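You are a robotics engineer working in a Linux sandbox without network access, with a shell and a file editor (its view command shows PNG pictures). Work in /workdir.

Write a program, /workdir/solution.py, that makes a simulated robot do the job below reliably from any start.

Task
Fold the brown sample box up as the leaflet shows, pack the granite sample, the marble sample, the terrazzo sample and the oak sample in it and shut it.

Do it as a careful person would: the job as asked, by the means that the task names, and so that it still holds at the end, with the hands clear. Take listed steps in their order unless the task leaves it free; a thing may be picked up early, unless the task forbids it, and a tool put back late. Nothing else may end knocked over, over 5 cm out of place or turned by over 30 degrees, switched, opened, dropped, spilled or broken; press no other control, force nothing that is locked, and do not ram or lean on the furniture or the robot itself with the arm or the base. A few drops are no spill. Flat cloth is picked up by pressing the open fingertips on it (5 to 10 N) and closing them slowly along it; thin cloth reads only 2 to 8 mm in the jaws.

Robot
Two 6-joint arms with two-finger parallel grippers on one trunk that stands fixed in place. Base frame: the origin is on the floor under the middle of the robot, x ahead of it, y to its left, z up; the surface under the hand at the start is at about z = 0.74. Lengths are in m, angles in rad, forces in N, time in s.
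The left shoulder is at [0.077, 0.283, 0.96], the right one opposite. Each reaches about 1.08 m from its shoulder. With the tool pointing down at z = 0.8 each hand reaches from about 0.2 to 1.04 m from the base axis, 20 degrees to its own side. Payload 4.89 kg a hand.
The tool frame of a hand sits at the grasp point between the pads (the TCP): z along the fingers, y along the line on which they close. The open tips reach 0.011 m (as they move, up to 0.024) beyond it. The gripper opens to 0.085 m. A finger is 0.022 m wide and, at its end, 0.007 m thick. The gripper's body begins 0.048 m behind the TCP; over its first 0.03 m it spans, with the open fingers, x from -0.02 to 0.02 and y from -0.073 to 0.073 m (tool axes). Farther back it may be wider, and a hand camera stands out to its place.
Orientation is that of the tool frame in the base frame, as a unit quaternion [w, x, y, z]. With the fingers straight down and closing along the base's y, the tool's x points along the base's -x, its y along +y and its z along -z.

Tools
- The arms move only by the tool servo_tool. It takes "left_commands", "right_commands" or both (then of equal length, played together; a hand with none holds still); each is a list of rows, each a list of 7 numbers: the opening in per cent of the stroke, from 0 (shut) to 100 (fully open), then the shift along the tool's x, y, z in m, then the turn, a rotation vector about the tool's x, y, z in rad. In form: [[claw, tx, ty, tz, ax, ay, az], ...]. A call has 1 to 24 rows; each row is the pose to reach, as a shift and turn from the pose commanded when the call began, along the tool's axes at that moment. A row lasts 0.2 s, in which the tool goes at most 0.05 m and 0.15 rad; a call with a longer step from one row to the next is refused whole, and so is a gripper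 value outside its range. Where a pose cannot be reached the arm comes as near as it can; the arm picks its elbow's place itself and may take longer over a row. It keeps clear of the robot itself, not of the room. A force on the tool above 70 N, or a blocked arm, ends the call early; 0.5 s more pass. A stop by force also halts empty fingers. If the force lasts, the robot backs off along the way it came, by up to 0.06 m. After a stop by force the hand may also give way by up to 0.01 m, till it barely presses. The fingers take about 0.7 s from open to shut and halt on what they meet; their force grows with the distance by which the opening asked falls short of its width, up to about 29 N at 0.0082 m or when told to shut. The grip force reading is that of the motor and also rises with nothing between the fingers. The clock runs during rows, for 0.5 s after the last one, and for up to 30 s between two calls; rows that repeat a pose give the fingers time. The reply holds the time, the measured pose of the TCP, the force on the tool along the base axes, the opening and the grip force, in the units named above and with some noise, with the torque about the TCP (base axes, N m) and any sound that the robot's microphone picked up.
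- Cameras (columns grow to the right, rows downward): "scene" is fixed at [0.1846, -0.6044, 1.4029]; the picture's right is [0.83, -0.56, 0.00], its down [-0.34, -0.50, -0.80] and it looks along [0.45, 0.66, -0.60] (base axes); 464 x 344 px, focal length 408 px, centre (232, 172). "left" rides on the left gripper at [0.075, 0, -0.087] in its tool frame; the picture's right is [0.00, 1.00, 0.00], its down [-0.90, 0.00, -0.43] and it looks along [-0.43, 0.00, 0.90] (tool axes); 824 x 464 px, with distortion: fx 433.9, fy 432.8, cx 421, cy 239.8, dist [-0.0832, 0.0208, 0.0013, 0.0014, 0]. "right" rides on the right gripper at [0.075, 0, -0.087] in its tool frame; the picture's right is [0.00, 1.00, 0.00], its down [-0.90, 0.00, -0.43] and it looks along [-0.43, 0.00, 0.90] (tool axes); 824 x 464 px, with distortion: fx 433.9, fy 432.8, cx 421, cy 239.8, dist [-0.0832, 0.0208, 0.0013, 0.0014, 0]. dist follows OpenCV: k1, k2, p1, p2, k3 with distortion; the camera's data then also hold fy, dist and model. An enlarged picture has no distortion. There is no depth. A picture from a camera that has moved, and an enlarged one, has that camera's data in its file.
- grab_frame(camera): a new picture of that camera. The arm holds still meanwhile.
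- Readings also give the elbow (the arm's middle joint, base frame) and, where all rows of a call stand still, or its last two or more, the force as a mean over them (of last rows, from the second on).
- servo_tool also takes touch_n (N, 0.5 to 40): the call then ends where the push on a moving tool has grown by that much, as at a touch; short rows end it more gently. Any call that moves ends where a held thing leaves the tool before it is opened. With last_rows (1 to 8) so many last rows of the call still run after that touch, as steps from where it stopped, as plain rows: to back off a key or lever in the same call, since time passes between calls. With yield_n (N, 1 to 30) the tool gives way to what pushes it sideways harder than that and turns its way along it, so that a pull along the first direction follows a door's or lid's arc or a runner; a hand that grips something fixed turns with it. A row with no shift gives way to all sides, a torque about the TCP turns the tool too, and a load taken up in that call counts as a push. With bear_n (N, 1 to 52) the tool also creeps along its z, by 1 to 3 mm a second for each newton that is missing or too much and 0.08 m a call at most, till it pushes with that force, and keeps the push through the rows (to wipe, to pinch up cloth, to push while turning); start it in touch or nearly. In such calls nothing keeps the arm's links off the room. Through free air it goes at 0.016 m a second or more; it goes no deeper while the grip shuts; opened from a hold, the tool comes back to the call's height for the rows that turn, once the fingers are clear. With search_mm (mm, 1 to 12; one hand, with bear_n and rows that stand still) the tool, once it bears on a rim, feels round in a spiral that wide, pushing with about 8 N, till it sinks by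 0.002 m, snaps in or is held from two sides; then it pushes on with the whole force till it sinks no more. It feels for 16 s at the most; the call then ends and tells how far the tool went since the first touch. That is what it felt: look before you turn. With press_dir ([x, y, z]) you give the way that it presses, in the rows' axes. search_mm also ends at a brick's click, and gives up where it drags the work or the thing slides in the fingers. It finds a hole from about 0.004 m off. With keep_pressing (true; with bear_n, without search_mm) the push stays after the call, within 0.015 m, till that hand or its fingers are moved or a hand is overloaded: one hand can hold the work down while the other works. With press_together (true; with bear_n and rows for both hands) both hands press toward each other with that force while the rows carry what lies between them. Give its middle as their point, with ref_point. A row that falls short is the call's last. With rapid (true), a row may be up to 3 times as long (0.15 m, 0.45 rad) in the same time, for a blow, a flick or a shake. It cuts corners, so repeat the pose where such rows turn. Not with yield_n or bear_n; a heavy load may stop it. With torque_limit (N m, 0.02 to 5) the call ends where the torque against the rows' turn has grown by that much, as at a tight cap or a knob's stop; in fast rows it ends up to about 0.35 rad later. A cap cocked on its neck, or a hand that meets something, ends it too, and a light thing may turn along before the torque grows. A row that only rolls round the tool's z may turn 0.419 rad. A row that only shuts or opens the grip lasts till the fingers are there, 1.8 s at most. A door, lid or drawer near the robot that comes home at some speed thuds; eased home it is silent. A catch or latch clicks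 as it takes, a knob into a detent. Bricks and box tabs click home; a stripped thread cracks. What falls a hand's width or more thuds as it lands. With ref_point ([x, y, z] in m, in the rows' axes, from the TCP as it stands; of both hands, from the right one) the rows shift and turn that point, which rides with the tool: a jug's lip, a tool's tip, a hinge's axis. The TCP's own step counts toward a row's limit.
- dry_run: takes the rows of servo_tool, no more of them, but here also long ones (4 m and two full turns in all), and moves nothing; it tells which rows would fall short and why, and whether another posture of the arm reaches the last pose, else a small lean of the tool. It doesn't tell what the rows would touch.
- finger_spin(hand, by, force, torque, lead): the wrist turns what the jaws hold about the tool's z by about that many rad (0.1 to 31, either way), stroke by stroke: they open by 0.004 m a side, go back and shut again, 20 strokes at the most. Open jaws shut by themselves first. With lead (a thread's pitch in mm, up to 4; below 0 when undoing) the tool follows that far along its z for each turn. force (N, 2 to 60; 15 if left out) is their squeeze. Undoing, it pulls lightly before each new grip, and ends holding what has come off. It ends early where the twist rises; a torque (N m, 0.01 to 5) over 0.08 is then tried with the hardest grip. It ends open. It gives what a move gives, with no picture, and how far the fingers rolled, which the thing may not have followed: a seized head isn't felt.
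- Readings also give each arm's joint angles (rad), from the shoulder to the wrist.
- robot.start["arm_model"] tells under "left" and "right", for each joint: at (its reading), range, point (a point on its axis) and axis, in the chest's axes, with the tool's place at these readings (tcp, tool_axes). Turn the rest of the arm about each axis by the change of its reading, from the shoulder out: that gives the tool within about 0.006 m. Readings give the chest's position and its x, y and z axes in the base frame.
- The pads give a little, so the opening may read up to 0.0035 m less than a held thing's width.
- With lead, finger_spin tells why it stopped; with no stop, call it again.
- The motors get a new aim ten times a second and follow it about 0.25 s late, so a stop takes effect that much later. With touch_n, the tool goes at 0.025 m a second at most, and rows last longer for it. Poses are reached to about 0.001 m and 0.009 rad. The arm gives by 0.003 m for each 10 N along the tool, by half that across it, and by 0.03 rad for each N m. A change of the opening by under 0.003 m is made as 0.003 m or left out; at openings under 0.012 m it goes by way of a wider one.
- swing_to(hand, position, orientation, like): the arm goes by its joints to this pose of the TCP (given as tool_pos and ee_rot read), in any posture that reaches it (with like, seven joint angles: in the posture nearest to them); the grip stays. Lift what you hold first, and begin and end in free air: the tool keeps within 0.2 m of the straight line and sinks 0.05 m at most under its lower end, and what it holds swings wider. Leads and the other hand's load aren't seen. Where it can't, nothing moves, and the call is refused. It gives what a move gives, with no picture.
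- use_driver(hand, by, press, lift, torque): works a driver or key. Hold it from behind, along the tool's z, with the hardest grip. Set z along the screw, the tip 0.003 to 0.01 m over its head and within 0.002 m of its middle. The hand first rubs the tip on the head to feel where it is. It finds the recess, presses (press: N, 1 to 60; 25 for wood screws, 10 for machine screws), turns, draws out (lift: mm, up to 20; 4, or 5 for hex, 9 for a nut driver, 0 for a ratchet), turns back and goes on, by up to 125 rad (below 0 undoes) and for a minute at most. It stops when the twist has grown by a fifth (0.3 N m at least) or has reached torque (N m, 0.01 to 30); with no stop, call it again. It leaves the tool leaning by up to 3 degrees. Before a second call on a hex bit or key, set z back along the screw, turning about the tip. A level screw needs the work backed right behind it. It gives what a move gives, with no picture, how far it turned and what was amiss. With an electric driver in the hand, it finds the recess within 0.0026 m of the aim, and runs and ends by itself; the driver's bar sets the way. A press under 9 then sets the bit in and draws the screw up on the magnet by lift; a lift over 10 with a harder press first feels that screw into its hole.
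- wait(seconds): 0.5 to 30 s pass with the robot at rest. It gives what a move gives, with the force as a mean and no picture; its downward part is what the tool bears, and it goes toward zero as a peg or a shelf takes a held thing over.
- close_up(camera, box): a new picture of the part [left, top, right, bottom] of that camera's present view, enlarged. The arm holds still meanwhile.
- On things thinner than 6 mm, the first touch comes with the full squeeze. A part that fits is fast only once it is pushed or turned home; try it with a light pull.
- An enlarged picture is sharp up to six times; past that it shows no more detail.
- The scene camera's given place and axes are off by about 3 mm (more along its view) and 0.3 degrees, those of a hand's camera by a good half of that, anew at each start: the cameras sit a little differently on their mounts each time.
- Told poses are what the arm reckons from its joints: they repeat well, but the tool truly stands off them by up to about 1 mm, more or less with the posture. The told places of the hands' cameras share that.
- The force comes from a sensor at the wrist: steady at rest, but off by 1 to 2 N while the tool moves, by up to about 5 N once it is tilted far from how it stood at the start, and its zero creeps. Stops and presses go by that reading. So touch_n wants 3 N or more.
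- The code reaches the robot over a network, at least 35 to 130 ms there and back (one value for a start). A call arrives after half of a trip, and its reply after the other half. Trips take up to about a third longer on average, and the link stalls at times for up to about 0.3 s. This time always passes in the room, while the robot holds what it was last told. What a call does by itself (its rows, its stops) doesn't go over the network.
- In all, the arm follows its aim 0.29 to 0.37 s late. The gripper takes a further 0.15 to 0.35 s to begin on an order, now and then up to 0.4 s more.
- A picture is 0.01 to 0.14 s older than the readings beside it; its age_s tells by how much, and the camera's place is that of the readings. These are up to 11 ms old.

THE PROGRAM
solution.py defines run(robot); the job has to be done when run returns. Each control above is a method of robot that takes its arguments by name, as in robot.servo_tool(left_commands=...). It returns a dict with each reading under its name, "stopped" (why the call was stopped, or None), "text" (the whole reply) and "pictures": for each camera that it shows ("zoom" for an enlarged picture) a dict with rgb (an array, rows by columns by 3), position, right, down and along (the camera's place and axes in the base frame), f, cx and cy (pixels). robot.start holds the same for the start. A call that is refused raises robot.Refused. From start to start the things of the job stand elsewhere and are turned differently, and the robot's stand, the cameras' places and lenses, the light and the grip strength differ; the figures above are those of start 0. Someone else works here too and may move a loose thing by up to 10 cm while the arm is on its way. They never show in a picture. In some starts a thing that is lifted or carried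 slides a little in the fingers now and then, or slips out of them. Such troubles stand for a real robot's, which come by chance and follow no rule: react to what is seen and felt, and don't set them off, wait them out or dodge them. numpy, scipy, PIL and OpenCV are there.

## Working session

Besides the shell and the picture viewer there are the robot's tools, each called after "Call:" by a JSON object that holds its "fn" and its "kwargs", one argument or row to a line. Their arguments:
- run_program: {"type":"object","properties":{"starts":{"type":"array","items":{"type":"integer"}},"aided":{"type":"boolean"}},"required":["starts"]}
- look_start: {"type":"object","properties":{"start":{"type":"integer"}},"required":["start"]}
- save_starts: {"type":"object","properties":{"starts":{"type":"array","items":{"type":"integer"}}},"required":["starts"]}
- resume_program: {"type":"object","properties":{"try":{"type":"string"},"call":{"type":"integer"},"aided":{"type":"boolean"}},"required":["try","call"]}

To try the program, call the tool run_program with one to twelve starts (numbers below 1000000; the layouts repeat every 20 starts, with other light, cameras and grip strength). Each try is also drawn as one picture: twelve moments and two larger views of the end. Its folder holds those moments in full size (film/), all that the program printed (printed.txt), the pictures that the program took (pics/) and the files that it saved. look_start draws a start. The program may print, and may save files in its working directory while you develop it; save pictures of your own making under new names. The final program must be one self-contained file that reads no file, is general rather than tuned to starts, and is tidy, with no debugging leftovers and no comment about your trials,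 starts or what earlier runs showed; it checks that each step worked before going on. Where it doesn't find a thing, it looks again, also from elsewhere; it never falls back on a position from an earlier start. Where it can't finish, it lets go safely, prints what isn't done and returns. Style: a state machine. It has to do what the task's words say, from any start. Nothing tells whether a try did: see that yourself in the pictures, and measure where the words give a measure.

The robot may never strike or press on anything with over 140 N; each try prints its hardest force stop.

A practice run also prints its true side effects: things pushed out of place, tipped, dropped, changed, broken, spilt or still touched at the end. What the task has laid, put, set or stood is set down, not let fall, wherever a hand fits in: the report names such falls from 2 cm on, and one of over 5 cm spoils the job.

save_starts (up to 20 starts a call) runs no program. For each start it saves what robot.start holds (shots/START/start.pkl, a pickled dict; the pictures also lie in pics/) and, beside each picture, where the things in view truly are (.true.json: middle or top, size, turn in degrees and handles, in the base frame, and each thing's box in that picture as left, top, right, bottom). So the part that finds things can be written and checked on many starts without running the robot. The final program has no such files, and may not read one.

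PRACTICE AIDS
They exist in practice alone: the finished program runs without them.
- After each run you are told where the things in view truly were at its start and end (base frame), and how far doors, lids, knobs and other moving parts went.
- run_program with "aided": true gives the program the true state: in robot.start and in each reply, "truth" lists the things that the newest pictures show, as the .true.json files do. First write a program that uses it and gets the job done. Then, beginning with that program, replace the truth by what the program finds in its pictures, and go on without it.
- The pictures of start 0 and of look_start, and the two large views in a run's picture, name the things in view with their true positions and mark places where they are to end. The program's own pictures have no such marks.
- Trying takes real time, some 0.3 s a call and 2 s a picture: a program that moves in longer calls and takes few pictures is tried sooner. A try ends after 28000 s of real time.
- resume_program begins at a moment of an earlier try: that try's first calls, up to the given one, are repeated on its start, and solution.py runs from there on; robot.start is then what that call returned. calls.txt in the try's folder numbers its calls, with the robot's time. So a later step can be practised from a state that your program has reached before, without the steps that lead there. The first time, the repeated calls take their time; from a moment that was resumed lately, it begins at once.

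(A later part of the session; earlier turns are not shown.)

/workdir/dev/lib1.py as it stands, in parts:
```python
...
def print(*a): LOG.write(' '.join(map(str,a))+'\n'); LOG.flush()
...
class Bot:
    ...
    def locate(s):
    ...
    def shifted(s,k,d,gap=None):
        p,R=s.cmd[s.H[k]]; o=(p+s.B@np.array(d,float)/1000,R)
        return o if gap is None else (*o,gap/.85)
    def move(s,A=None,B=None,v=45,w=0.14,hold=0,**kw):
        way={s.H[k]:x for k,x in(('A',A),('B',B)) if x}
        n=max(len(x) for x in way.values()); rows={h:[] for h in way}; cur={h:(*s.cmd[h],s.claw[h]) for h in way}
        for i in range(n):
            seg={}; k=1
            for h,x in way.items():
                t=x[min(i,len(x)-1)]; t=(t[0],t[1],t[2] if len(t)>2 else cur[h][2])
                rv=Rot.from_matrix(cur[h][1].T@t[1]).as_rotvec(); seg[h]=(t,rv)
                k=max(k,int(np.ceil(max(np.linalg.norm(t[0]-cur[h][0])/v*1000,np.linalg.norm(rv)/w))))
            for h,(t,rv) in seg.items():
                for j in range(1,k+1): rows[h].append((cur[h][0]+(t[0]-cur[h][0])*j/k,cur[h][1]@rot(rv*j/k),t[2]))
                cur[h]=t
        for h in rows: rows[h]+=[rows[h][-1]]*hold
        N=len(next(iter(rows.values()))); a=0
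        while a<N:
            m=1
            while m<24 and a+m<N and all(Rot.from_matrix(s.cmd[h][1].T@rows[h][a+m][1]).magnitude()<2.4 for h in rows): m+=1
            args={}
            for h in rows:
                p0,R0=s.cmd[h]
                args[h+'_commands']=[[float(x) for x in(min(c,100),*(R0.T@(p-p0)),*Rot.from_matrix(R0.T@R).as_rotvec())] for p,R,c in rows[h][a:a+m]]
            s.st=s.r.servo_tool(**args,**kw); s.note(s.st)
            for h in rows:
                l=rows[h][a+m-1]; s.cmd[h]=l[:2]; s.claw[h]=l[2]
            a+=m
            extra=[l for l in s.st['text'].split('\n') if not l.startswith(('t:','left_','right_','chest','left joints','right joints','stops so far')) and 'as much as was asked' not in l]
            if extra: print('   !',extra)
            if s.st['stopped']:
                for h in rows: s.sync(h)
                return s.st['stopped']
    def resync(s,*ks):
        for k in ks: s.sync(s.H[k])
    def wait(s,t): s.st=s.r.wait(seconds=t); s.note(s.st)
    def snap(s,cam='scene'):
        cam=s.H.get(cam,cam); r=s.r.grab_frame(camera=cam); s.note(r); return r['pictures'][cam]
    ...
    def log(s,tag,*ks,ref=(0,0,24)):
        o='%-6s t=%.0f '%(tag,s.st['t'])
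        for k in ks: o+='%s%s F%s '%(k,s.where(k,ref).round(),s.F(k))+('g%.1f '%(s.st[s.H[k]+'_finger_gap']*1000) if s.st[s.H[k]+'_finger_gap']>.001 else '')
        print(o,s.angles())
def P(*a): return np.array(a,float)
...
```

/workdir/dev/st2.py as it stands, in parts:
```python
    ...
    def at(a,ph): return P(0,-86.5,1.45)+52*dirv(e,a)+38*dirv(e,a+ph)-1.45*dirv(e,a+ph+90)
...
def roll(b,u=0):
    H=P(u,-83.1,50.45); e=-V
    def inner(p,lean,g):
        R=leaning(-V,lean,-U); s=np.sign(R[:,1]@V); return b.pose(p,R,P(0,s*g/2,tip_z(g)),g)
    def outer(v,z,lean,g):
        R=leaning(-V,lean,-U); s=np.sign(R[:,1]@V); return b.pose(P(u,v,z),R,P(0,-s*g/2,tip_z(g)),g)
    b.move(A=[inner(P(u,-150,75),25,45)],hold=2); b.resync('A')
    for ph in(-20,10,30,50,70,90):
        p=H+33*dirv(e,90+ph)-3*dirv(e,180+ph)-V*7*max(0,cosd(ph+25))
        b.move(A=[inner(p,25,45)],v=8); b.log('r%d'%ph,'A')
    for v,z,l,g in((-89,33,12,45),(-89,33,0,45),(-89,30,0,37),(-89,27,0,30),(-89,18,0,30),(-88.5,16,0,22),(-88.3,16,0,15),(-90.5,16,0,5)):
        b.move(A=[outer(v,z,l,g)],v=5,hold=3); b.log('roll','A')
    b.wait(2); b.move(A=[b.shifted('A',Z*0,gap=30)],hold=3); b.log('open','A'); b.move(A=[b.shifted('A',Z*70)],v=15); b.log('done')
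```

```bash
cd /workdir && cat $(ls -d runs/* | tail -1)/log.txt | sed 's/Rbe=88 Lbe=88//'
```

```text
hold   t=181 B[ 1. 35.  7.] F[ 0.3 -0.2 43.2]  Rs=78 Ls=78 Rfe=88 Lfe=89  |[0. 0.] y5
table  t=187 A[   0. -195.    1.] F[-1.9 -1.4  5.6]  Rs=78 Ls=78 Rfe=88 Lfe=89  |[0. 0.] y5
bite   t=189 A[   1. -189.    1.] F[ -1.8 -16.8   7.3]  Rs=78 Ls=78 Rfe=88 Lfe=89  |[0. 0.] y5
pry    t=192 A[   1. -186.   17.] F[ -1.9 -16.7   2.5]  Rs=78 Ls=78 Rfe=88 Lfe=89  T=9 I=9 |[0. 0.] y5
pry    t=195 A[   1. -163.   44.] F[-1.7 -8.9  8.5]  Rs=78 Ls=78 Rfe=88 Lfe=89  T=15 I=48 |[0. 1.] y5
rest   t=197  Rs=78 Ls=78 Rfe=88 Lfe=89  T=2 I=19 |[0. 1.] y5
under  t=199 A[  -0. -198.   12.] F[-0.5 -1.4  0.3]  Rs=78 Ls=78 Rfe=88 Lfe=89  T=2 I=19 |[0. 1.] y5
under  t=200 A[  -1. -175.   13.] F[-0.5 -3.3 -0.1]  Rs=78 Ls=78 Rfe=88 Lfe=89  F=2 T=5 I=23 |[0. 1.] y5
lift   t=201 A[   0. -171.   25.] F[-0.6 -2.7 -0.8]  Rs=78 Ls=78 Rfe=88 Lfe=89  F=7 T=6 I=26 |[0. 1.] y5
lift   t=203 A[  -0. -163.   42.] F[-0.5 -2.4 -1.8]  Rs=78 Ls=78 Rfe=88 Lfe=89  F=13 T=9 I=32 |[0. 1.] y5
lift   t=204 A[   0. -150.   61.] F[-1.2 -3.1 -1.1]  Rs=78 Ls=78 Rfe=88 Lfe=89  F=24 T=11 I=35 |[0. 1.] y5
lift   t=206 A[  -0. -133.   76.] F[-1.1 -3.7  1.4]  Rs=78 Ls=78 Rfe=88 Lfe=89  F=38 T=12 I=36 |[0. 1.] y5
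lift   t=207 A[   0. -114.   85.] F[-0.3 -2.8 -0.1]  Rs=78 Ls=78 Rfe=88 Lfe=89  F=52 T=12 I=37 |[0. 1.] y5
lift   t=209 A[ -0. -91.  89.] F[ 0.7 -2.4  1.8]  Rs=78 Ls=78 Rfe=88 Lfe=89  F=67 T=12 I=36 |[0. 1.] y5
lift   t=210 A[ -0. -69.  88.] F[-0.7 -2.2  1.1]  Rs=78 Ls=78 Rfe=88 Lfe=89  F=82 T=11 I=36 |[0. 1.] y5
rest   t=216  Rs=78 Ls=78 Rfe=88 Lfe=89  F=44 T=4 I=21 |[0. 1.] y5
r-20   t=222 A[  -1. -123.   68.] F[-0.5 -1.5  0. ] g45.5  Rs=78 Ls=78 Rfe=88 Lfe=89  F=38 T=4 I=21 |[0. 1.] y5
r10    t=223 A[  -0. -105.   71.] F[-0.7 -2.3 -0.1] g45.5  Rs=78 Ls=78 Rfe=88 Lfe=89  F=51 T=4 I=21 |[0. 1.] y5
r30    t=224 A[ -1. -93.  69.] F[-0.7 -2.9  1.2] g46.0  Rs=78 Ls=78 Rfe=88 Lfe=89  F=60 T=5 I=22 |[0. 0.] y5
r50    t=225 A[ -0. -81.  62.] F[-0.6 -3.4  0.7] g46.0  Rs=78 Ls=78 Rfe=88 Lfe=89  F=72 T=5 I=21 |[0. 0.] y5
r70    t=227 A[ -1. -73.  53.] F[ 0.5 -4.1  1.5] g46.0  Rs=78 Ls=78 Rfe=88 Lfe=89  F=80 T=4 I=21 |[0. 0.] y5
r90    t=228 A[ -1. -70.  42.] F[-0.4 -4.9  1.8] g46.0  Rs=78 Ls=78 Rfe=88 Lfe=89  F=81 T=4 I=21 |[0. 0.] y5
roll   t=229 A[ -0. -67.  35.] F[-0.7 -4.6  1.8] g46.4  Rs=78 Ls=78 Rfe=88 Lfe=89  F=84 T=4 I=21 |[0. 1.] y5
roll   t=231 A[ -1. -66.  30.] F[-1.4 -2.4  0.4] g46.0  Rs=78 Ls=78 Rfe=89 Lfe=89  F=88 T=4 I=21 |[0. 1.] y5
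roll   t=233 A[  0. -70.  29.] F[ 0.1 -2.   2.1] g37.2  Rs=78 Ls=78 Rfe=89 Lfe=89  F=88 T=4 I=21 |[0. 1.] y5
roll   t=234 A[ -0. -74.  29.] F[ 0.  -2.1  9.6] g31.2  Rs=78 Ls=78 Rfe=89 Lfe=89  F=87 T=2 I=20 |[0. 0.] y5
roll   t=236 A[  0. -74.  29.] F[-3.1 -3.5 28.1] g32.3  Rs=78 Ls=78 Rfe=89 Lfe=89  F=86 T=3 I=22 |[0. 1.] y5
roll   t=238 A[  0. -78.  29.] F[-6.9 -4.5 34.1] g24.9  Rs=78 Ls=78 Rfe=89 Lfe=89  F=86 T=2 I=19 |[0. 1.] y5
roll   t=239 A[  0. -81.  30.] F[-6.8 -3.3 36. ] g16.5  Rs=78 Ls=78 Rfe=89 Lfe=90  F=87 I=14 |[0. 1.] y5
roll   t=241 A[  1. -88.  31.] F[-6.9 -5.  37.5] g6.4  Rs=78 Ls=78 Rfe=89 Lfe=90  F=86 I=9 |[0. 1.] y5
open   t=247 A[  1. -89.  32.] F[-0.1 -0.5  0.4] g30.4  Rs=78 Ls=78 Rfe=89 Lfe=90  F=72 T=3 I=19 |[0. 1.] y5
done   t=249  Rs=78 Ls=78 Rfe=89 Lfe=90  F=70 T=4 I=20 |[0. 1.] y5
```

```bash
cd /workdir && grep -n " 21[3-9]\.\| 22[0-2]\." runs/017_start16/calls.txt; python3 - <<'EOF'
import re
s=open('dev/st2.py').read()
s=s.replace("b.move(A=[inner(P(u,-150,75),25,45)],hold=2); b.resync('A')\n    for ph in(-20,10,30,50,70,90):","b.move(A=[inner(P(u,-180,90),25,45),inner(P(u,-165,62),25,45)],hold=2); b.resync('A')\n    b.move(A=[inner(P(u,-135,72),25,45)],v=10); b.log('r','A')\n    for ph in(-20,10,30,50,70,90):")
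open('dev/st2.py','w').write(s)
EOF
cat > dev/e7.py <<'EOF'
def run(robot):
    b=Bot(robot); b.snap('scene'); b.locate(); roll(b); b.snap('A')
EOF
cat dev/lib1.py dev/st1.py dev/st2.py dev/e7.py > solution.py
```

```text
87:87 213.9 s wait
88:88 216.2 s servo_tool
89:89 219.8 s servo_tool
90:90 221.8 s servo_tool
```

Call:
{"fn": "resume_program", "kwargs": {
  "try": "017_start16",
  "call": 88,
  "aided": true
}}

```text
start 16: the program ran to its end; ended at 254 s after 21 calls; force stops 0; side effects: sb box is still touched; sb box inner is still touched; picture: runs/018_start16/film.png
truly, at the start (base frame, m): brown sample box middle [0.535, -0.033, 0.741], turned 4.0 degrees; granite sample middle [0.609, 0.339, 0.75], turned -3.0 degrees; brown sample box inside top [0.535, -0.032, 0.743], turned 4.0 degrees; marble sample middle [0.678, 0.249, 0.75], turned 40.0 degrees; terrazzo sample middle [0.556, -0.441, 0.75], turned -10.0 degrees; oak sample middle [0.608, -0.315, 0.75], turned 70.0 degrees; brown sample box lid middle [0.519, 0.183, 0.741], turned to 0.0 degrees (shut 90.0, open 0.0); brown sample box inner wall middle [0.547, -0.2, 0.741], turned to 0.0 degrees (shut 90.0, open 0.0); brown sample box back wall middle [0.527, 0.078, 0.741], turned to -0.0 degrees (shut 90.0, open 0.0); brown sample box right lid wing middle [0.625, 0.194, 0.741], turned to 0.0 degrees (shut 90.0, open 0.0); brown sample box wall top middle [0.545, -0.172, 0.741], turned to -0.0 degrees (shut 90.0, open 0.0); brown sample box right back ear middle [0.643, 0.085, 0.741], turned to 0.0 degrees (shut 90.0, open 0.0); brown sample box front wall middle [0.543, -0.144, 0.741], turned to -0.0 degrees (shut 90.0, open 0.0); brown sample box left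 lid wing middle [0.413, 0.179, 0.741], turned to 0.0 degrees (shut 90.0, open 0.0); brown sample box right front ear middle [0.659, -0.137, 0.741], turned to -0.0 degrees (shut 90.0, open 0.0); brown sample box left back ear middle [0.411, 0.068, 0.741], turned to 0.0 degrees (shut 90.0, open 0.0)
truly, at the end (base frame, m): brown sample box middle [0.537, -0.033, 0.741], turned 5.0 degrees; granite sample middle [0.609, 0.339, 0.75], turned -3.0 degrees; brown sample box inside top [0.537, -0.031, 0.743], turned 5.0 degrees; marble sample middle [0.679, 0.25, 0.75], turned 39.0 degrees; terrazzo sample middle [0.556, -0.441, 0.75], turned -10.0 degrees; oak sample middle [0.608, -0.315, 0.75], turned 70.0 degrees; brown sample box inner wall middle [0.543, -0.099, 0.807], turned to 56.2 degrees (shut 90.0, open 0.0); brown sample box wall top middle [0.545, -0.121, 0.794], turned to 13.0 degrees (shut 90.0, open 0.0); brown sample box front wall middle [0.545, -0.12, 0.766], turned to 86.9 degrees (shut 90.0, open 0.0); brown sample box back wall middle [0.528, 0.078, 0.741], turned to 0.0 degrees (shut 90.0, open 0.0); brown sample box right back ear middle [0.6, 0.057, 0.771], turned to 87.8 degrees (shut 90.0, open 0.0); brown sample box left back ear middle [0.461, 0.045, 0.771], turned to 88.0 degrees (shut 90.0, open 0.0); brown sample box right front ear middle [0.612, -0.111, 0.771], turned to 88.8 degrees (shut 90.0, open 0.0); brown sample box left front ear middle [0.477, -0.122, 0.772], turned to 88.8 degrees (shut 90.0, open 0.0); brown sample box right side middle [0.633, -0.025, 0.766], turned to 78.5 degrees (shut 90.0, open 0.0); brown sample box left side middle [0.441, -0.041, 0.766], turned to 78.1 degrees (shut 90.0, open 0.0)
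truly, parts that move: brown sample box lid turns from 90 (shut) to 0 (open) degrees: 0 at the start, -0.3 to 0 on the way, -0 at the end; brown sample box inner wall turns from 90 (shut) to 0 (open) degrees: 0 at the start, 0 to 84.8 on the way, 56.2 at the end; brown sample box back wall turns from 90 (shut) to 0 (open) degrees: -0 at the start, -0 to 0.3 on the way, 0 at the end; brown sample box right lid wing turns from 90 (shut) to 0 (open) degrees: 0 at the start, 0 to 0 on the way, 0 at the end; brown sample box wall top turns from 90 (shut) to 0 (open) degrees: -0 at the start, -0 to 27.4 on the way, 13 at the end; brown sample box right back ear turns from 90 (shut) to 0 (open) degrees: 0 at the start, 0 to 87.9 on the way, 87.8 at the end; brown sample box front wall turns from 90 (shut) to 0 (open) degrees: -0 at the start, -0.1 to 94.9 on the way, 86.9 at the end; brown sample box left lid wing turns from 90 (shut) to 0 (open) degrees: 0 at the start, 0 to 0 on the way, 0 at the end
```

```bash
cd /workdir && cat $(ls -d runs/* | tail -1)/log.txt | sed 's/Rbe=88 Lbe=88//'
```

```text
r      t=222 A[   0. -154.   60.] F[-0.2 -2.2  0. ] g45.5  Rs=78 Ls=78 Rfe=88 Lfe=89  F=55 T=4 I=21 |[0. 0.] y5
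r-20   t=223 A[   0. -124.   68.] F[-0.9 -2.4 -0.3] g45.1  Rs=78 Ls=78 Rfe=88 Lfe=89  F=74 T=5 I=23 |[-0. -1.] y5
r10    t=225 A[  -0. -106.   72.] F[-0.4 -2.8  0.1] g45.1  Rs=78 Ls=78 Rfe=88 Lfe=89  F=83 T=6 I=24 |[-0. -1.] y5
r30    t=226 A[  0. -93.  69.] F[-0.8 -2.8  0.5] g45.5  Rs=78 Ls=78 Rfe=91 Lfe=91  F=91 T=7 I=28 |[-0. -1.] y5
r50    t=227 A[ -0. -82.  63.] F[ 1.5 -3.8  2.2] g45.5  Rs=78 Ls=78 Rfe=106 Lfe=106  F=93 T=12 I=37 |[-0. -1.] y5
r70    t=228 A[ -0. -73.  55.] F[ 0.8 -3.4  5.1] g46.4  Rs=78 Ls=78 Rfe=117 Lfe=114  F=95 T=18 I=48 |[-0. -1.] y5
r90    t=229 A[ -0. -69.  46.] F[-0.8 -3.2 11.2] g47.3  Rs=77 Ls=78 Rfe=118 Lfe=115  F=95 T=27 I=54 |[-0. -1.] y5
roll   t=232 A[  0. -63.  43.] F[-5.1  5.3 20.4] g49.5  Rs=80 Ls=80 Rfe=117 Lfe=114  F=94 T=22 I=68 |[-0. -1.] y5
roll   t=233 A[  0. -66.  35.] F[-0.7 -1.7 10.8] g49.9  Rs=80 Ls=80 Rfe=113 Lfe=111  F=93 T=20 I=71 |[-0. -1.] y5
roll   t=235 A[  0. -72.  32.] F[-0.2 -7.1  9.4] g42.0  Rs=79 Ls=79 Rfe=106 Lfe=105  F=93 T=19 I=64 |[-0. -1.] y5
roll   t=236 A[  1. -75.  30.] F[-1.3 -4.4 10.4] g38.7  Rs=79 Ls=79 Rfe=101 Lfe=101  F=92 T=19 I=64 |[-0. -1.] y5
roll   t=238 A[  1. -75.  24.] F[-1.5 -4.6 18.5] g40.5  Rs=79 Ls=79 Rfe=100 Lfe=101  F=92 T=19 I=72 |[-0. -1.] y5
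roll   t=240 A[  1. -76.  23.] F[-0.4  0.2 16.4] g40.5  Rs=79 Ls=79 Rfe=98 Lfe=98  F=90 T=18 I=76 |[-0. -1.] y5
roll   t=241 A[  1. -79.  22.] F[ 0.2  1.7 13.7] g39.6  Rs=80 Ls=80 Rfe=92 Lfe=93  F=86 T=17 I=82 |[-0. -1.] y5
   ! ['stopped in row 5 (right hand): the held thing left the tool; the commanded pose is now the measured one']
roll   t=243 A[  1. -83.  21.] F[-1.6  0.   3.3] g39.2  Rs=80 Ls=80 Rfe=88 Lfe=88  F=83 T=18 I=85 |[-0. -1.] y5
open   t=252 A[  1. -83.  22.] F[-0.7 -0.8  2.9] g39.2  Rs=80 Ls=80 Rfe=88 Lfe=88  F=83 T=18 I=85 |[-0. -1.] y5
   ! ['stopped in row 4 (right hand): the held thing left the tool; the commanded pose is now the measured one']
done   t=254  Rs=78 Ls=78 Rfe=89 Lfe=88  F=86 T=13 I=56 |[0. 0.] y5
```

View /workdir/runs/018_start16/film.png

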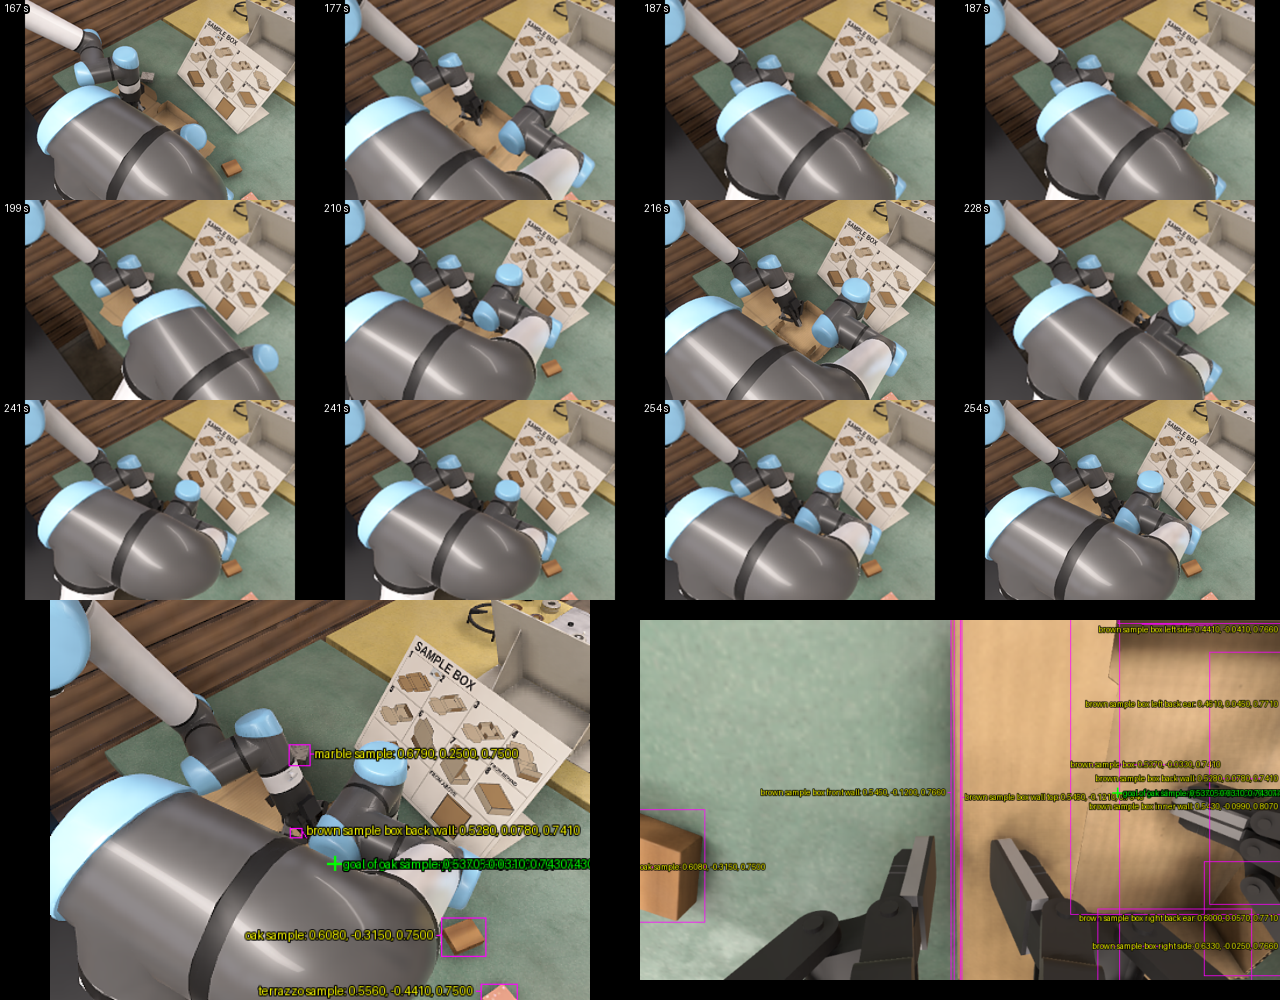

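```bash
cd /workdir && python3 - <<'EOF'
s=open('dev/st2.py').read()
i=s.index("    b.move(A=[inner(P(u,-180,90)")
s=s[:i]+'''    g=36
    b.move(A=[inner(P(u,-180,90),25,g),inner(P(u,-165,62),25,g)],hold=2); b.resync('A')
    b.move(A=[inner(P(u,*p),25,g) for p in((-135,74),(-103,82),(-85,84))],v=10); b.log('r','A')
    for p in((-74,81),(-66,75),(-63,67),(-63,58),(-63,53)):
        b.move(A=[inner(P(u,*p),25,g)],v=5); b.log('r','A')
    for v,z,l,g in((-95,39,12,35),(-94,38,0,32),(-92,35,0,28),(-90.5,32,0,24),(-90.5,22,0,24),(-89,20,0,18),(-88.3,18,0,12),(-90.5,18,0,5),(-90.5,14,0,5)):
        b.move(A=[outer(v,z,l,g)],v=5,hold=2); b.log('roll','A')
    b.wait(2); b.move(A=[b.shifted('A',Z*0,gap=30)],hold=3); b.log('open','A'); b.move(A=[b.shifted('A',Z*70)],v=15); b.log('done')
'''
open('dev/st2.py','w').write(s)
EOF
cat dev/lib1.py dev/st1.py dev/st2.py dev/e7.py > solution.py
```

```text
(no output)
```

Call:
{"fn": "resume_program", "kwargs": {
  "try": "017_start16",
  "call": 88,
  "aided": true
}}

```text
start 16: the program ran to its end; ended at 255 s after 21 calls; force stops 0; side effects: sb box is still touched; picture: runs/019_start16/film.png
truly, at the start (base frame, m): brown sample box middle [0.535, -0.033, 0.741], turned 4.0 degrees; granite sample middle [0.609, 0.339, 0.75], turned -3.0 degrees; brown sample box inside top [0.535, -0.032, 0.743], turned 4.0 degrees; marble sample middle [0.678, 0.249, 0.75], turned 40.0 degrees; terrazzo sample middle [0.556, -0.441, 0.75], turned -10.0 degrees; oak sample middle [0.608, -0.315, 0.75], turned 70.0 degrees; brown sample box lid middle [0.519, 0.183, 0.741], turned to 0.0 degrees (shut 90.0, open 0.0); brown sample box inner wall middle [0.547, -0.2, 0.741], turned to 0.0 degrees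 (shut 90.0, open 0.0); brown sample box back wall middle [0.527, 0.078, 0.741], turned to -0.0 degrees (shut 90.0, open 0.0); brown sample box right lid wing middle [0.625, 0.194, 0.741], turned to 0.0 degrees (shut 90.0, open 0.0); brown sample box wall top middle [0.545, -0.172, 0.741], turned to -0.0 degrees (shut 90.0, open 0.0); brown sample box right back ear middle [0.643, 0.085, 0.741], turned to 0.0 degrees (shut 90.0, open 0.0); brown sample box front wall middle [0.543, -0.144, 0.741], turned to -0.0 degrees (shut 90.0, open 0.0); brown sample box left lid wing middle [0.413, 0.179, 0.741], turned to 0.0 degrees (shut 90.0, open 0.0); brown sample box right front ear middle [0.659, -0.137, 0.741], turned to -0.0 degrees (shut 90.0, open 0.0); brown sample box left back ear middle [0.411, 0.068, 0.741], turned to 0.0 degrees (shut 90.0, open 0.0)
truly, at the end (base frame, m): brown sample box middle [0.537, -0.047, 0.741], turned 5.0 degrees; brown sample box inside top [0.537, -0.045, 0.743], turned 5.0 degrees; marble sample middle [0.679, 0.25, 0.75], turned 39.0 degrees; terrazzo sample middle [0.556, -0.441, 0.75], turned -10.0 degrees; oak sample middle [0.608, -0.315, 0.75], turned 70.0 degrees; brown sample box inner wall middle [0.545, -0.142, 0.797], turned to 71.9 degrees (shut 90.0, open 0.0); brown sample box back wall middle [0.528, 0.064, 0.742], turned to 0.0 degrees (shut 90.0, open 0.0); brown sample box right back ear middle [0.6, 0.043, 0.771], turned to 87.6 degrees (shut 90.0, open 0.0); brown sample box left back ear middle [0.461, 0.032, 0.771], turned to 87.8 degrees (shut 90.0, open 0.0); brown sample box wall top middle [0.546, -0.164, 0.784], turned to 32.3 degrees (shut 90.0, open 0.0); brown sample box front wall middle [0.545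, -0.148, 0.761], turned to 51.8 degrees (shut 90.0, open 0.0); brown sample box right front ear middle [0.611, -0.126, 0.771], turned to 87.4 degrees (shut 90.0, open 0.0); brown sample box left front ear middle [0.476, -0.136, 0.772], turned to 87.4 degrees (shut 90.0, open 0.0); brown sample box right side middle [0.633, -0.039, 0.766], turned to 78.5 degrees (shut 90.0, open 0.0); brown sample box left side middle [0.441, -0.054, 0.766], turned to 78.1 degrees (shut 90.0, open 0.0); brown sample box lid middle [0.52, 0.17, 0.742], turned to -0.0 degrees (shut 90.0, open 0.0)
truly, parts that move: brown sample box lid turns from 90 (shut) to 0 (open) degrees: 0 at the start, -0.3 to 0.1 on the way, -0 at the end; brown sample box inner wall turns from 90 (shut) to 0 (open) degrees: 0 at the start, 0 to 122.6 on the way, 71.9 at the end; brown sample box back wall turns from 90 (shut) to 0 (open) degrees: -0 at the start, -0.1 to 0.3 on the way, 0 at the end; brown sample box right lid wing turns from 90 (shut) to 0 (open) degrees: 0 at the start, 0 to 0 on the way, 0 at the end; brown sample box wall top turns from 90 (shut) to 0 (open) degrees: -0 at the start, -0 to 59.9 on the way, 32.3 at the end; brown sample box right back ear turns from 90 (shut) to 0 (open) degrees: 0 at the start, 0 to 87.9 on the way, 87.6 at the end; brown sample box front wall turns from 90 (shut) to 0 (open) degrees: -0 at the start, -0 to 91.7 on the way, 51.8 at the end; brown sample box left lid wing turns from 90 (shut) to 0 (open) degrees: 0 at the start, 0 to 0 on the way, 0 at the end
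```

```bash
cd /workdir && cat $(ls -d runs/* | tail -1)/log.txt | sed 's/Rbe=88 Lbe=88//'
```

```text
r      t=223 A[  -0. -101.   75.] F[-0.2 -2.6  0. ] g35.6  Rs=78 Ls=78 Rfe=88 Lfe=89  F=84 T=6 I=24 |[0. 0.] y5
r      t=224 A[  0. -90.  73.] F[-1.5 -2.8  1.4] g36.1  Rs=78 Ls=78 Rfe=90 Lfe=90  F=90 T=7 I=28 |[-0. -1.] y5
r      t=226 A[  0. -82.  67.] F[ 0.4 -2.9  2.8] g36.1  Rs=78 Ls=78 Rfe=96 Lfe=96  F=92 T=12 I=36 |[-0. -1.] y5
r      t=227 A[  1. -78.  61.] F[-0.3 -0.9  6. ] g36.7  Rs=78 Ls=78 Rfe=97 Lfe=96  F=92 T=15 I=46 |[-0. -1.] y5
r      t=228 A[  0. -78.  51.] F[ 0.6 -0.4  5.9] g36.7  Rs=78 Ls=78 Rfe=90 Lfe=90  F=89 T=17 I=69 |[-0. -1.] y5
r      t=229 A[  1. -78.  48.] F[-2.9 -0.4 10.2] g37.2  Rs=78 Ls=78 Rfe=90 Lfe=90  F=89 T=14 I=78 |[-0. -1.] y5
roll   t=231 A[  1. -77.  48.] F[-1.7 -0.9 14.7] g37.2  Rs=80 Ls=80 Rfe=92 Lfe=92  F=91 T=12 I=88 |[-0. -1.] y5
roll   t=233 A[  1. -74.  44.] F[-3.3  6.4 17.6] g35.6  Rs=81 Ls=81 Rfe=89 Lfe=89  F=89 T=14 I=101 |[-0. -1.] y5
   ! ['stopped in row 3 (right hand): the held thing left the tool; the commanded pose is now the measured one']
roll   t=235 A[  1. -75.  42.] F[-2.1 -0.1  5.7] g29.3  Rs=83 Ls=83 Rfe=90 Lfe=90  F=89 T=16 I=107 |[-0. -1.] y5
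   ! ['stopped in row 5 (right hand): the held thing left the tool; the commanded pose is now the measured one']
roll   t=238 A[  1. -76.  37.] F[ 0.2 -0.2  2.5] g25.5  Rs=84 Ls=84 Rfe=90 Lfe=90  F=90 T=18 I=114 |[-0. -1.] y5
   ! ['stopped in row 4 (right hand): the held thing left the tool; the commanded pose is now the measured one']
roll   t=240 A[  2. -76.  30.] F[ 0.1 -0.6  1.1] g26.4  Rs=85 Ls=85 Rfe=90 Lfe=90  F=89 T=26 I=115 |[-0. -1.] y5
roll   t=242 A[  2. -80.  25.] F[ 0.9 -1.1 10.5] g18.7  Rs=87 Ls=87 Rfe=90 Lfe=90  F=90 T=36 I=122 |[-0. -1.] y5
roll   t=244 A[  2. -82.  21.] F[-0.3  0.4  7. ] g14.1  Rs=87 Ls=87 Rfe=90 Lfe=90  F=90 T=47 I=123 |[-0. -1.] y5
roll   t=246 A[  1. -88.  20.] F[ 0.9 -0.5  3.2] g9.2  Rs=88 Ls=88 Rfe=90 Lfe=90  F=91 T=58 I=121 |[-0. -5.] y5
roll   t=248 A[  1. -88.  19.] F[-3.8 -1.1 12.4] g9.2  Rs=88 Ls=88 Rfe=90 Lfe=90  F=90 T=59 I=120 |[-0. -5.] y5
open   t=254 A[  1. -88.  20.] F[0.1 1.2 2. ] g30.8  Rs=87 Ls=87 Rfe=89 Lfe=89  F=88 T=47 I=105 |[ -1. -10.] y5
done   t=255  Rs=78 Ls=78 Rfe=87 Lfe=87  F=52 T=32 I=72 |[ -1. -14.] y5
```

```bash
cd /workdir && python3 -c "
import pickle,numpy as np
s=pickle.load(open('shots/16/start.pkl','rb'))
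print([k for k in s])
for h in('left','right'):
  m=s['arm_model'][h]; print(h,[k for k in m])
  for j in m['joints']: print(j)
  print(m['tcp'],m['tool_axes'])
for n in range(0,20,3):
  s=pickle.load(open('shots/%d/start.pkl'%n,'rb')); print(n,s['chest position'],s['left_joint angles'],s['right_joint angles'],s['left_tool_pos'],s['right_tool_pos'])
"
```

```text
['stopped', 'text', 't', 'left_tool_pos', 'left_ee_rot', 'left_contact_force', 'left_wrist_torque', 'left_finger_gap', 'left_grip_force', 'left_joint angles', 'left_elbow', 'right_tool_pos', 'right_ee_rot', 'right_contact_force', 'right_wrist_torque', 'right_finger_gap', 'right_grip_force', 'right_joint angles', 'right_elbow', 'chest position', 'chest axes', 'pictures', 'arm_model']
left ['at', 'range', 'point', 'axis', 'slides', 'tcp', 'tool_axes']Traceback (most recent call last):
  File "<string>", line 7, in <module>
    for j in m['joints']: print(j)
             ~^^^^^^^^^^
KeyError: 'joints'
```

View /workdir/runs/019_start16/film.png

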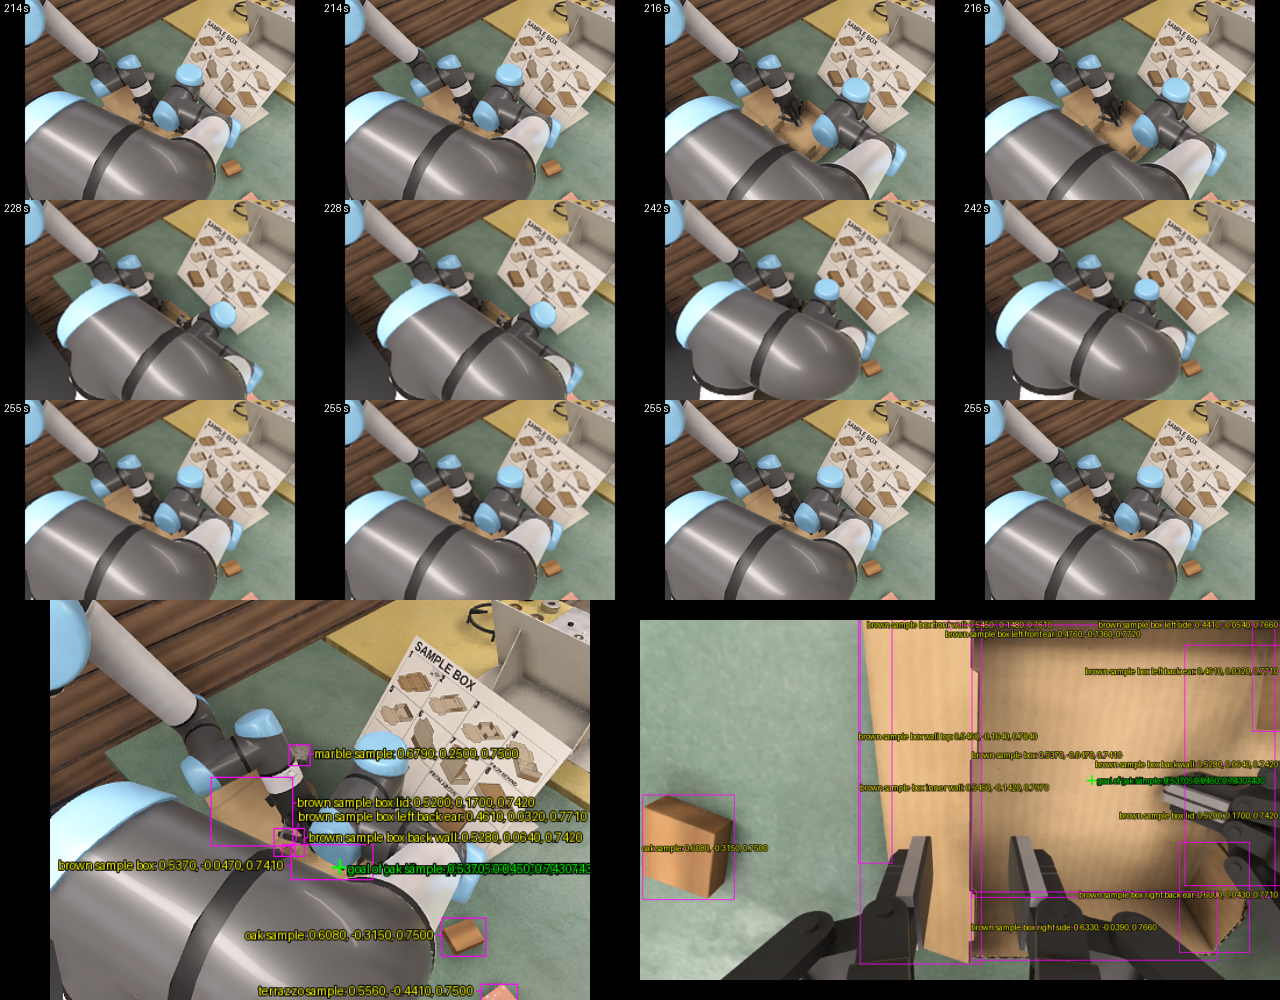

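```bash
cd /workdir && python3 -c "
import pickle,numpy as np
s=pickle.load(open('shots/16/start.pkl','rb'))
for h in('left','right'):
  m=s['arm_model'][h]
  for k in m: print(h,k,np.round(m[k],3).tolist())
for n in range(0,20,3):
  s=pickle.load(open('shots/%d/start.pkl'%n,'rb')); print(n,s['chest position'],s['left_joint angles'],s['right_joint angles'],s['left_tool_pos'],s['right_tool_pos'])
"
```

```text
left at [0.289, 0.146, 0.0, 1.643, 1.789, 1.571, 0.289]
left range [[-2.967, 2.967], [-1.658, 1.955], [0.0, 0.0], [0.035, 2.862], [-1.152, 4.765], [-2.967, 2.967], [-3.054, 3.054]]
left point [[0.06, 0.42, 0.0], [0.021, 0.288, 0.0], [0.021, 0.288, 0.0], [0.117, 0.396, 0.42], [0.484, 0.287, 0.336], [0.448, 0.165, 0.336], [0.544, 0.136, 0.236]]
left axis [[0.0, 0.0, -1.0], [0.285, 0.959, 0.0], [0.0, 0.0, 0.0], [0.285, 0.959, 0.0], [-0.285, -0.959, 0.0], [0.959, -0.285, -0.0], [0.0, 0.0, 1.0]]Traceback (most recent call last):
  File "<string>", line 6, in <module>
    for k in m: print(h,k,np.round(m[k],3).tolist())
                          ~~~~~~~~^^^^^^^^
    return _wrapfunc(a, 'round', decimals=decimals, out=out)
    return _wrapit(obj, method, *args, **kwds)
    result = getattr(arr, method)(*args, **kwds)
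numpy._core._exceptions._UFuncOutputCastingError: Cannot cast ufunc 'multiply' output from dtype('float64') to dtype('bool') with casting rule 'same_kind'
```

```bash
cd /workdir && python3 -c "
import pickle,numpy as np
s=pickle.load(open('shots/16/start.pkl','rb'))
for h in('left','right'):
  m=s['arm_model'][h]
  for k in m:
    if k!='slides' and (h=='right' or k in('tcp','tool_axes')): print(h,k,np.round(m[k],3).tolist())
for n in range(0,20,3):
  s=pickle.load(open('shots/%d/start.pkl'%n,'rb')); print(n,s['chest position'],s['left_joint angles'],s['right_joint angles'],s['left_tool_pos'],s['right_tool_pos'])
"
```

```text
left tcp [0.544, 0.136, 0.094]
left tool_axes [[-1.0, 0.0, 0.0], [0.0, 1.0, -0.0], [-0.0, -0.0, -1.0]]
right at [-0.02, 0.139, 0.0, 1.688, 1.828, 1.571, -0.02]
right range [[-2.967, 2.967], [-1.658, 1.955], [0.0, 0.0], [0.035, 2.862], [-1.152, 4.765], [-2.967, 2.967], [-3.054, 3.054]]
right point [[0.06, -0.42, 0.0], [0.063, -0.282, 0.0], [0.063, -0.282, 0.0], [0.119, -0.414, 0.421], [0.498, -0.422, 0.322], [0.501, -0.295, 0.322], [0.601, -0.297, 0.222]]
right axis [[0.0, 0.0, 1.0], [0.02, 1.0, 0.0], [0.0, 0.0, 0.0], [0.02, 1.0, 0.0], [-0.02, -1.0, 0.0], [-1.0, 0.02, -0.0], [0.0, 0.0, -1.0]]
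right tcp [0.601, -0.297, 0.08]
right tool_axes [[-1.0, -0.0, -0.0], [-0.0, 1.0, 0.0], [0.0, 0.0, -1.0]]
0 [-0.0, -0.0, 0.96] [-0.124, -0.089, 0.0, 2.026, 1.939, 1.573, -0.124] [0.305, 0.168, 0.0, 1.649, 1.817, 1.571, 0.305] [0.5019, 0.3397, 1.0009] [0.5455, -0.1267, 1.0419]
3 [0.0001, -0.0, 0.9598] [-0.063, -0.096, 0.0, 1.876, 1.78, 1.569, -0.063] [0.333, 0.213, 0.0, 1.655, 1.868, 1.571, 0.333] [0.5101, 0.3134, 1.0597] [0.5498, -0.1091, 1.0186]
6 [0.0, -0.0, 0.96] [-0.106, 0.255, 0.0, 1.567, 1.824, 1.571, -0.11] [0.302, 0.202, 0.0, 1.738, 1.941, 1.571, 0.304] [0.6581, 0.3482, 1.0317] [0.5459, -0.128, 0.9923]
9 [-0.0001, -0.0, 0.9599] [-0.386, 0.169, 0.0, 1.813, 1.983, 1.571, -0.387] [0.19, 0.29, 0.0, 1.648, 1.936, 1.571, 0.192] [0.6024, 0.4955, 0.9802] [0.6114, -0.1775, 0.9852]
12 [-0.0002, -0.0, 0.9602] [0.002, 0.115, 0.0, 1.756, 1.873, 1.571, 0.002] [0.29, 0.14, 0.0, 1.625, 1.766, 1.571, 0.288] [0.5835, 0.2845, 1.0243] [0.5433, -0.1366, 1.0632]
15 [0.0001, 0.0, 0.96] [-0.093, 0.267, 0.0, 1.595, 1.862, 1.571, -0.094] [0.016, 0.236, 0.0, 1.517, 1.752, 1.571, 0.017] [0.6579, 0.3407, 1.0155] [0.6422, -0.2766, 1.0604]
18 [0.0, 0.0001, 0.96] [0.159, 0.031, 0.0, 1.841, 1.873, 1.571, 0.159] [0.11, 0.209, 0.0, 1.571, 1.78, 1.571, 0.11] [0.5199, 0.2105, 1.0264] [0.6136, -0.2245, 1.0524]
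```

```bash
cd /workdir && cat > dev/kin.py <<'EOF'
"""offline arm model: IK, joint limits, clearances (arm-arm, table, leaflet, samples)"""
import numpy as np, pickle, json, glob
from scipy.spatial.transform import Rotation as Rot
from scipy.spatial.distance import cdist
J=[0,1,3,4,5,6]
def rod(a,t):
    K=np.array([[0,-a[2],a[1]],[a[2],0,-a[0]],[-a[1],a[0],0]]); return np.eye(3)+np.sin(t)*K+(1-np.cos(t))*K@K
def seg(a,b,r,n): return [(*(a+(b-a)*t),r) for t in np.linspace(0,1,n)]
def hand_spheres(gap):
    g=gap/2; tz=np.interp(gap,[0,20,43,60,75,85],[24,24,22,19,15,11.5]); o=[]; n=[]
    for s in(1,-1):
        for x in(-7.5,7.5):
            for d in(3.5,12,22,32): o.append((x,s*(g+3.5),tz-d,3.5)); n.append('pad')
        for x in(-7,7):
            for d,y in((13,6),(25,11),(37,17),(48,23)): o.append((x,s*(g+y),tz-d,7.5)); n.append('fol')
        for x in(-10,10):
            for t in(.33,.66,1): o.append((x,s*((g+22)*(1-t)+(52+g*.27)*t),(tz-48)*(1-t)-66*t,10)); n.append('knu')
    for x,y,z,r in((0,0,-68,20),(0,22,-70,20),(0,-22,-70,20),(0,0,-92,39),(0,0,-120,39)): o.append((x,y,z,r)); n.append('base')
    for y in(-12,12):
        o.append((82,y,-97,20)); n.append('cam'); o.append((55,y,-110,12)); n.append('cam'); o.append((-38,y,-95,14)); n.append('box')
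    return np.array(o,float)/1000,n
class Arm:
    def __init__(s,m):
        s.at=np.array(m['at'])[J]; s.rng=np.array(m['range'])[J]; s.p=np.array(m['point'])[J]+[0,0,.96]
        s.a=np.array(m['axis'],float)[J]; s.a/=np.linalg.norm(s.a,axis=1)[:,None]
        s.tcp=np.array(m['tcp'])+[0,0,.96]; s.R=Rot.from_matrix(np.array(m['tool_axes']).T).as_matrix(); s.q=s.at.copy()
        p,a=s.p,s.a; inw=(p[4]-p[3]); inw/=np.linalg.norm(inw); tz=s.R[:,2]; w3=s.tcp-tz*.242; fw=(w3-p[4])/np.linalg.norm(w3-p[4])
        el=p[2]+inw*.131
        s.links=[(1,seg(p[1],el,.06,8),'upper'),(2,seg(p[2],p[3],.045,9)+seg(p[2],el,.058,3)+seg(p[3]-inw*.02,p[3]+inw*.05,.042,3),'fore'),
                 (3,seg(p[4]-fw*.025,p[4]+fw*.05,.042,4)+seg(p[4],p[4]-inw*.06,.04,2),'w2'),(4,seg(w3-tz*.025,w3+tz*.09,.042,6),'w3')]
    def fk(s,q):
        R=np.eye(3); t=np.zeros(3); T=[]; ax=[]; pt=[]
        for i in range(6):
            ax.append(R@s.a[i]); pt.append(R@s.p[i]+t)
            r=rod(s.a[i],q[i]-s.at[i]); t=t+R@(s.p[i]-r@s.p[i]); R=R@r; T.append((R,t))
        return R@s.tcp+t,R@s.R,T,np.array(ax),np.array(pt)
    def ik(s,p,R):
        for it in range(25):
            P,Q,T,ax,pt=s.fk(s.q); D=R@Q.T; e=np.r_[p-P,.3*Rot.from_matrix(D).as_rotvec()]
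            if np.abs(e).max()<3e-4: break
            Jm=np.r_[np.cross(ax,P-pt).T,.3*ax.T]
            s.q=np.clip(s.q+np.clip(np.linalg.solve(Jm.T@Jm+1e-5*np.eye(6),Jm.T@e),-.3,.3),s.rng[:,0],s.rng[:,1])
        s.last=(P,Q,T); s.sv=np.linalg.svd(np.r_[np.cross(ax,P-pt).T,.3*ax.T])[1][-1]; return np.abs(e).max()*1000
    def spheres(s,gap):
        P,Q,T=s.last; o=[]; n=[]
        for i,sp,name in s.links:
            sp=np.array(sp); o.append(np.c_[sp[:,:3]@T[i][0].T+T[i][1],sp[:,3]]); n+=[name]*len(sp)
        h,hn=hand_spheres(gap); o.append(np.c_[h[:,:3]@Q.T+P,h[:,3]])
        return np.vstack(o),n+hn
def truth(n):
    T={}
    for f in sorted(glob.glob('/workdir/shots/%d/pics/*.true.json'%n)):
        d=json.load(open(f))
        for t in (d if isinstance(d,list) else d['things']): T[t['name']]=t
    return T
def boxdist(S,t):
    th=np.radians(t.get('yaw',0)); R=rod([0,0,1],th); d=np.abs((S[:,:3]-t['centre'])@R)-np.array(t['size'])/2
    return np.linalg.norm(np.maximum(d,0),axis=1)+np.minimum(d.max(1),0)-S[:,3]
class Mock:
    Refused=RuntimeError
    def __init__(s,n):
        st=pickle.load(open('/workdir/shots/%d/start.pkl'%n,'rb')); s.n=n; s.T=truth(n); s.tag=''; s.worst={}; s.t=0
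        s.arm={h:Arm(st['arm_model'][h]) for h in('left','right')}; s.gap={h:85 for h in s.arm}
        s.cmd={h:(a.tcp.copy(),a.R.copy()) for h,a in s.arm.items()}
        for h,a in s.arm.items(): a.ik(*s.cmd[h])
        s.start=s.reply()
    def reply(s):
        r={'stopped':None,'text':'','t':s.t,'truth':list(s.T.values()),'pictures':{'scene':None,'left':None,'right':None}}
        for h,(p,R) in s.cmd.items():
            q=Rot.from_matrix(R).as_quat(); r.update({h+'_tool_pos':p,h+'_ee_rot':q[[3,0,1,2]],h+'_contact_force':np.zeros(3),h+'_finger_gap':s.gap[h]/1000})
        return r
    def rec(s,kind,val,what):
        k=(s.tag,kind)
        if k not in s.worst or val<s.worst[k][0]: s.worst[k]=(val,what)
    def servo_tool(s,**kw):
        rows={h:kw[h+'_commands'] for h in s.arm if h+'_commands' in kw}; c0=dict(s.cmd)
        for i in range(len(next(iter(rows.values())))):
            s.t+=.2; moved=False
            for h,r in rows.items():
                r=r[i]; p0,R0=c0[h]; new=(p0+R0@r[1:4],R0@Rot.from_rotvec(r[4:7]).as_matrix()); s.gap[h]=r[0]*.85
                moved|=np.abs(new[0]-s.cmd[h][0]).max()>1e-5 or np.abs(new[1]-s.cmd[h][1]).max()>1e-4
                s.cmd[h]=new; a=s.arm[h]; e=a.ik(*new); m=np.minimum(a.q-a.rng[:,0],a.rng[:,1]-a.q)
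                s.rec('lim',np.degrees(m.min()) if e<1 else -e,h[0]+'q%d'%(m.argmin()+1)); s.rec('sv',a.sv*1000,h[0])
            if moved: s.check()
        s.t+=.6; return s.reply()
    def check(s):
        (L,ln),(R,rn)=[s.arm[h].spheres(s.gap[h]) for h in('left','right')]
        D=cdist(L[:,:3],R[:,:3])-L[:,3:]-R[:,3]; i,j=np.unravel_index(D.argmin(),D.shape); s.rec('arms',D[i,j]*1000,'l'+ln[i]+'-r'+rn[j])
        for S,n,h in((L,ln,'l'),(R,rn,'r')):
            z=S[:,2]-S[:,3]-.74+np.array([x in('pad','fol') for x in n]); s.rec('table',z.min()*1000,h+n[z.argmin()])
            for name,t in s.T.items():
                if name.endswith('sample') or 'leaflet' in name:
                    if 'size' not in t or len(t['size'])<3: continue
                    d=boxdist(S,t); s.rec('leaf' if 'leaflet' in name else 'samp',d.min()*1000,h+n[d.argmin()]+'-'+name[:4])
    def wait(s,seconds): s.t+=seconds; return s.reply()
    def grab_frame(s,camera): return s.reply()
LIM={'lim':8,'sv':35,'arms':25,'table':15,'leaf':25,'samp':12}
def report(ms,lim=LIM):
    keys=list(dict.fromkeys(k for m in ms for k in m.worst))
    for k in keys:
        v=sorted((m.worst[k][0],m.n,m.worst[k][1]) for m in ms if k in m.worst)
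        bad=[x for x in v if x[0]<lim[k[1]]]
        if bad: print('%-10s %-5s'%k,' '.join('%d:%.0f(%s)'%(n,x,w) for x,n,w in bad[:5]),'+%d'%(len(bad)-5) if len(bad)>5 else '')
EOF
python3 -c "
import sys; sys.path.insert(0,'dev')
from kin import *
for n in range(20):
  T=truth(n); print(n,[ (k,t['centre'],t['size'],t.get('yaw'),t.get('tilt')) for k,t in T.items() if 'box' not in k and 'sample' not in k])
" | cut -c1-250
```

```text
0 []
1 []
2 []
3 []
4 []
5 []
6 []
7 []
8 []
9 [('leaflet', [0.86, 0.064, 0.873], [0.42, 0.193, 0.265], -90.0, 0)]
10 []
11 []
12 []
13 [('leaflet', [0.827, -0.121, 0.873], [0.42, 0.193, 0.265], -87.0, 0)]
14 []
15 []
16 []
17 []
18 []
19 []
```

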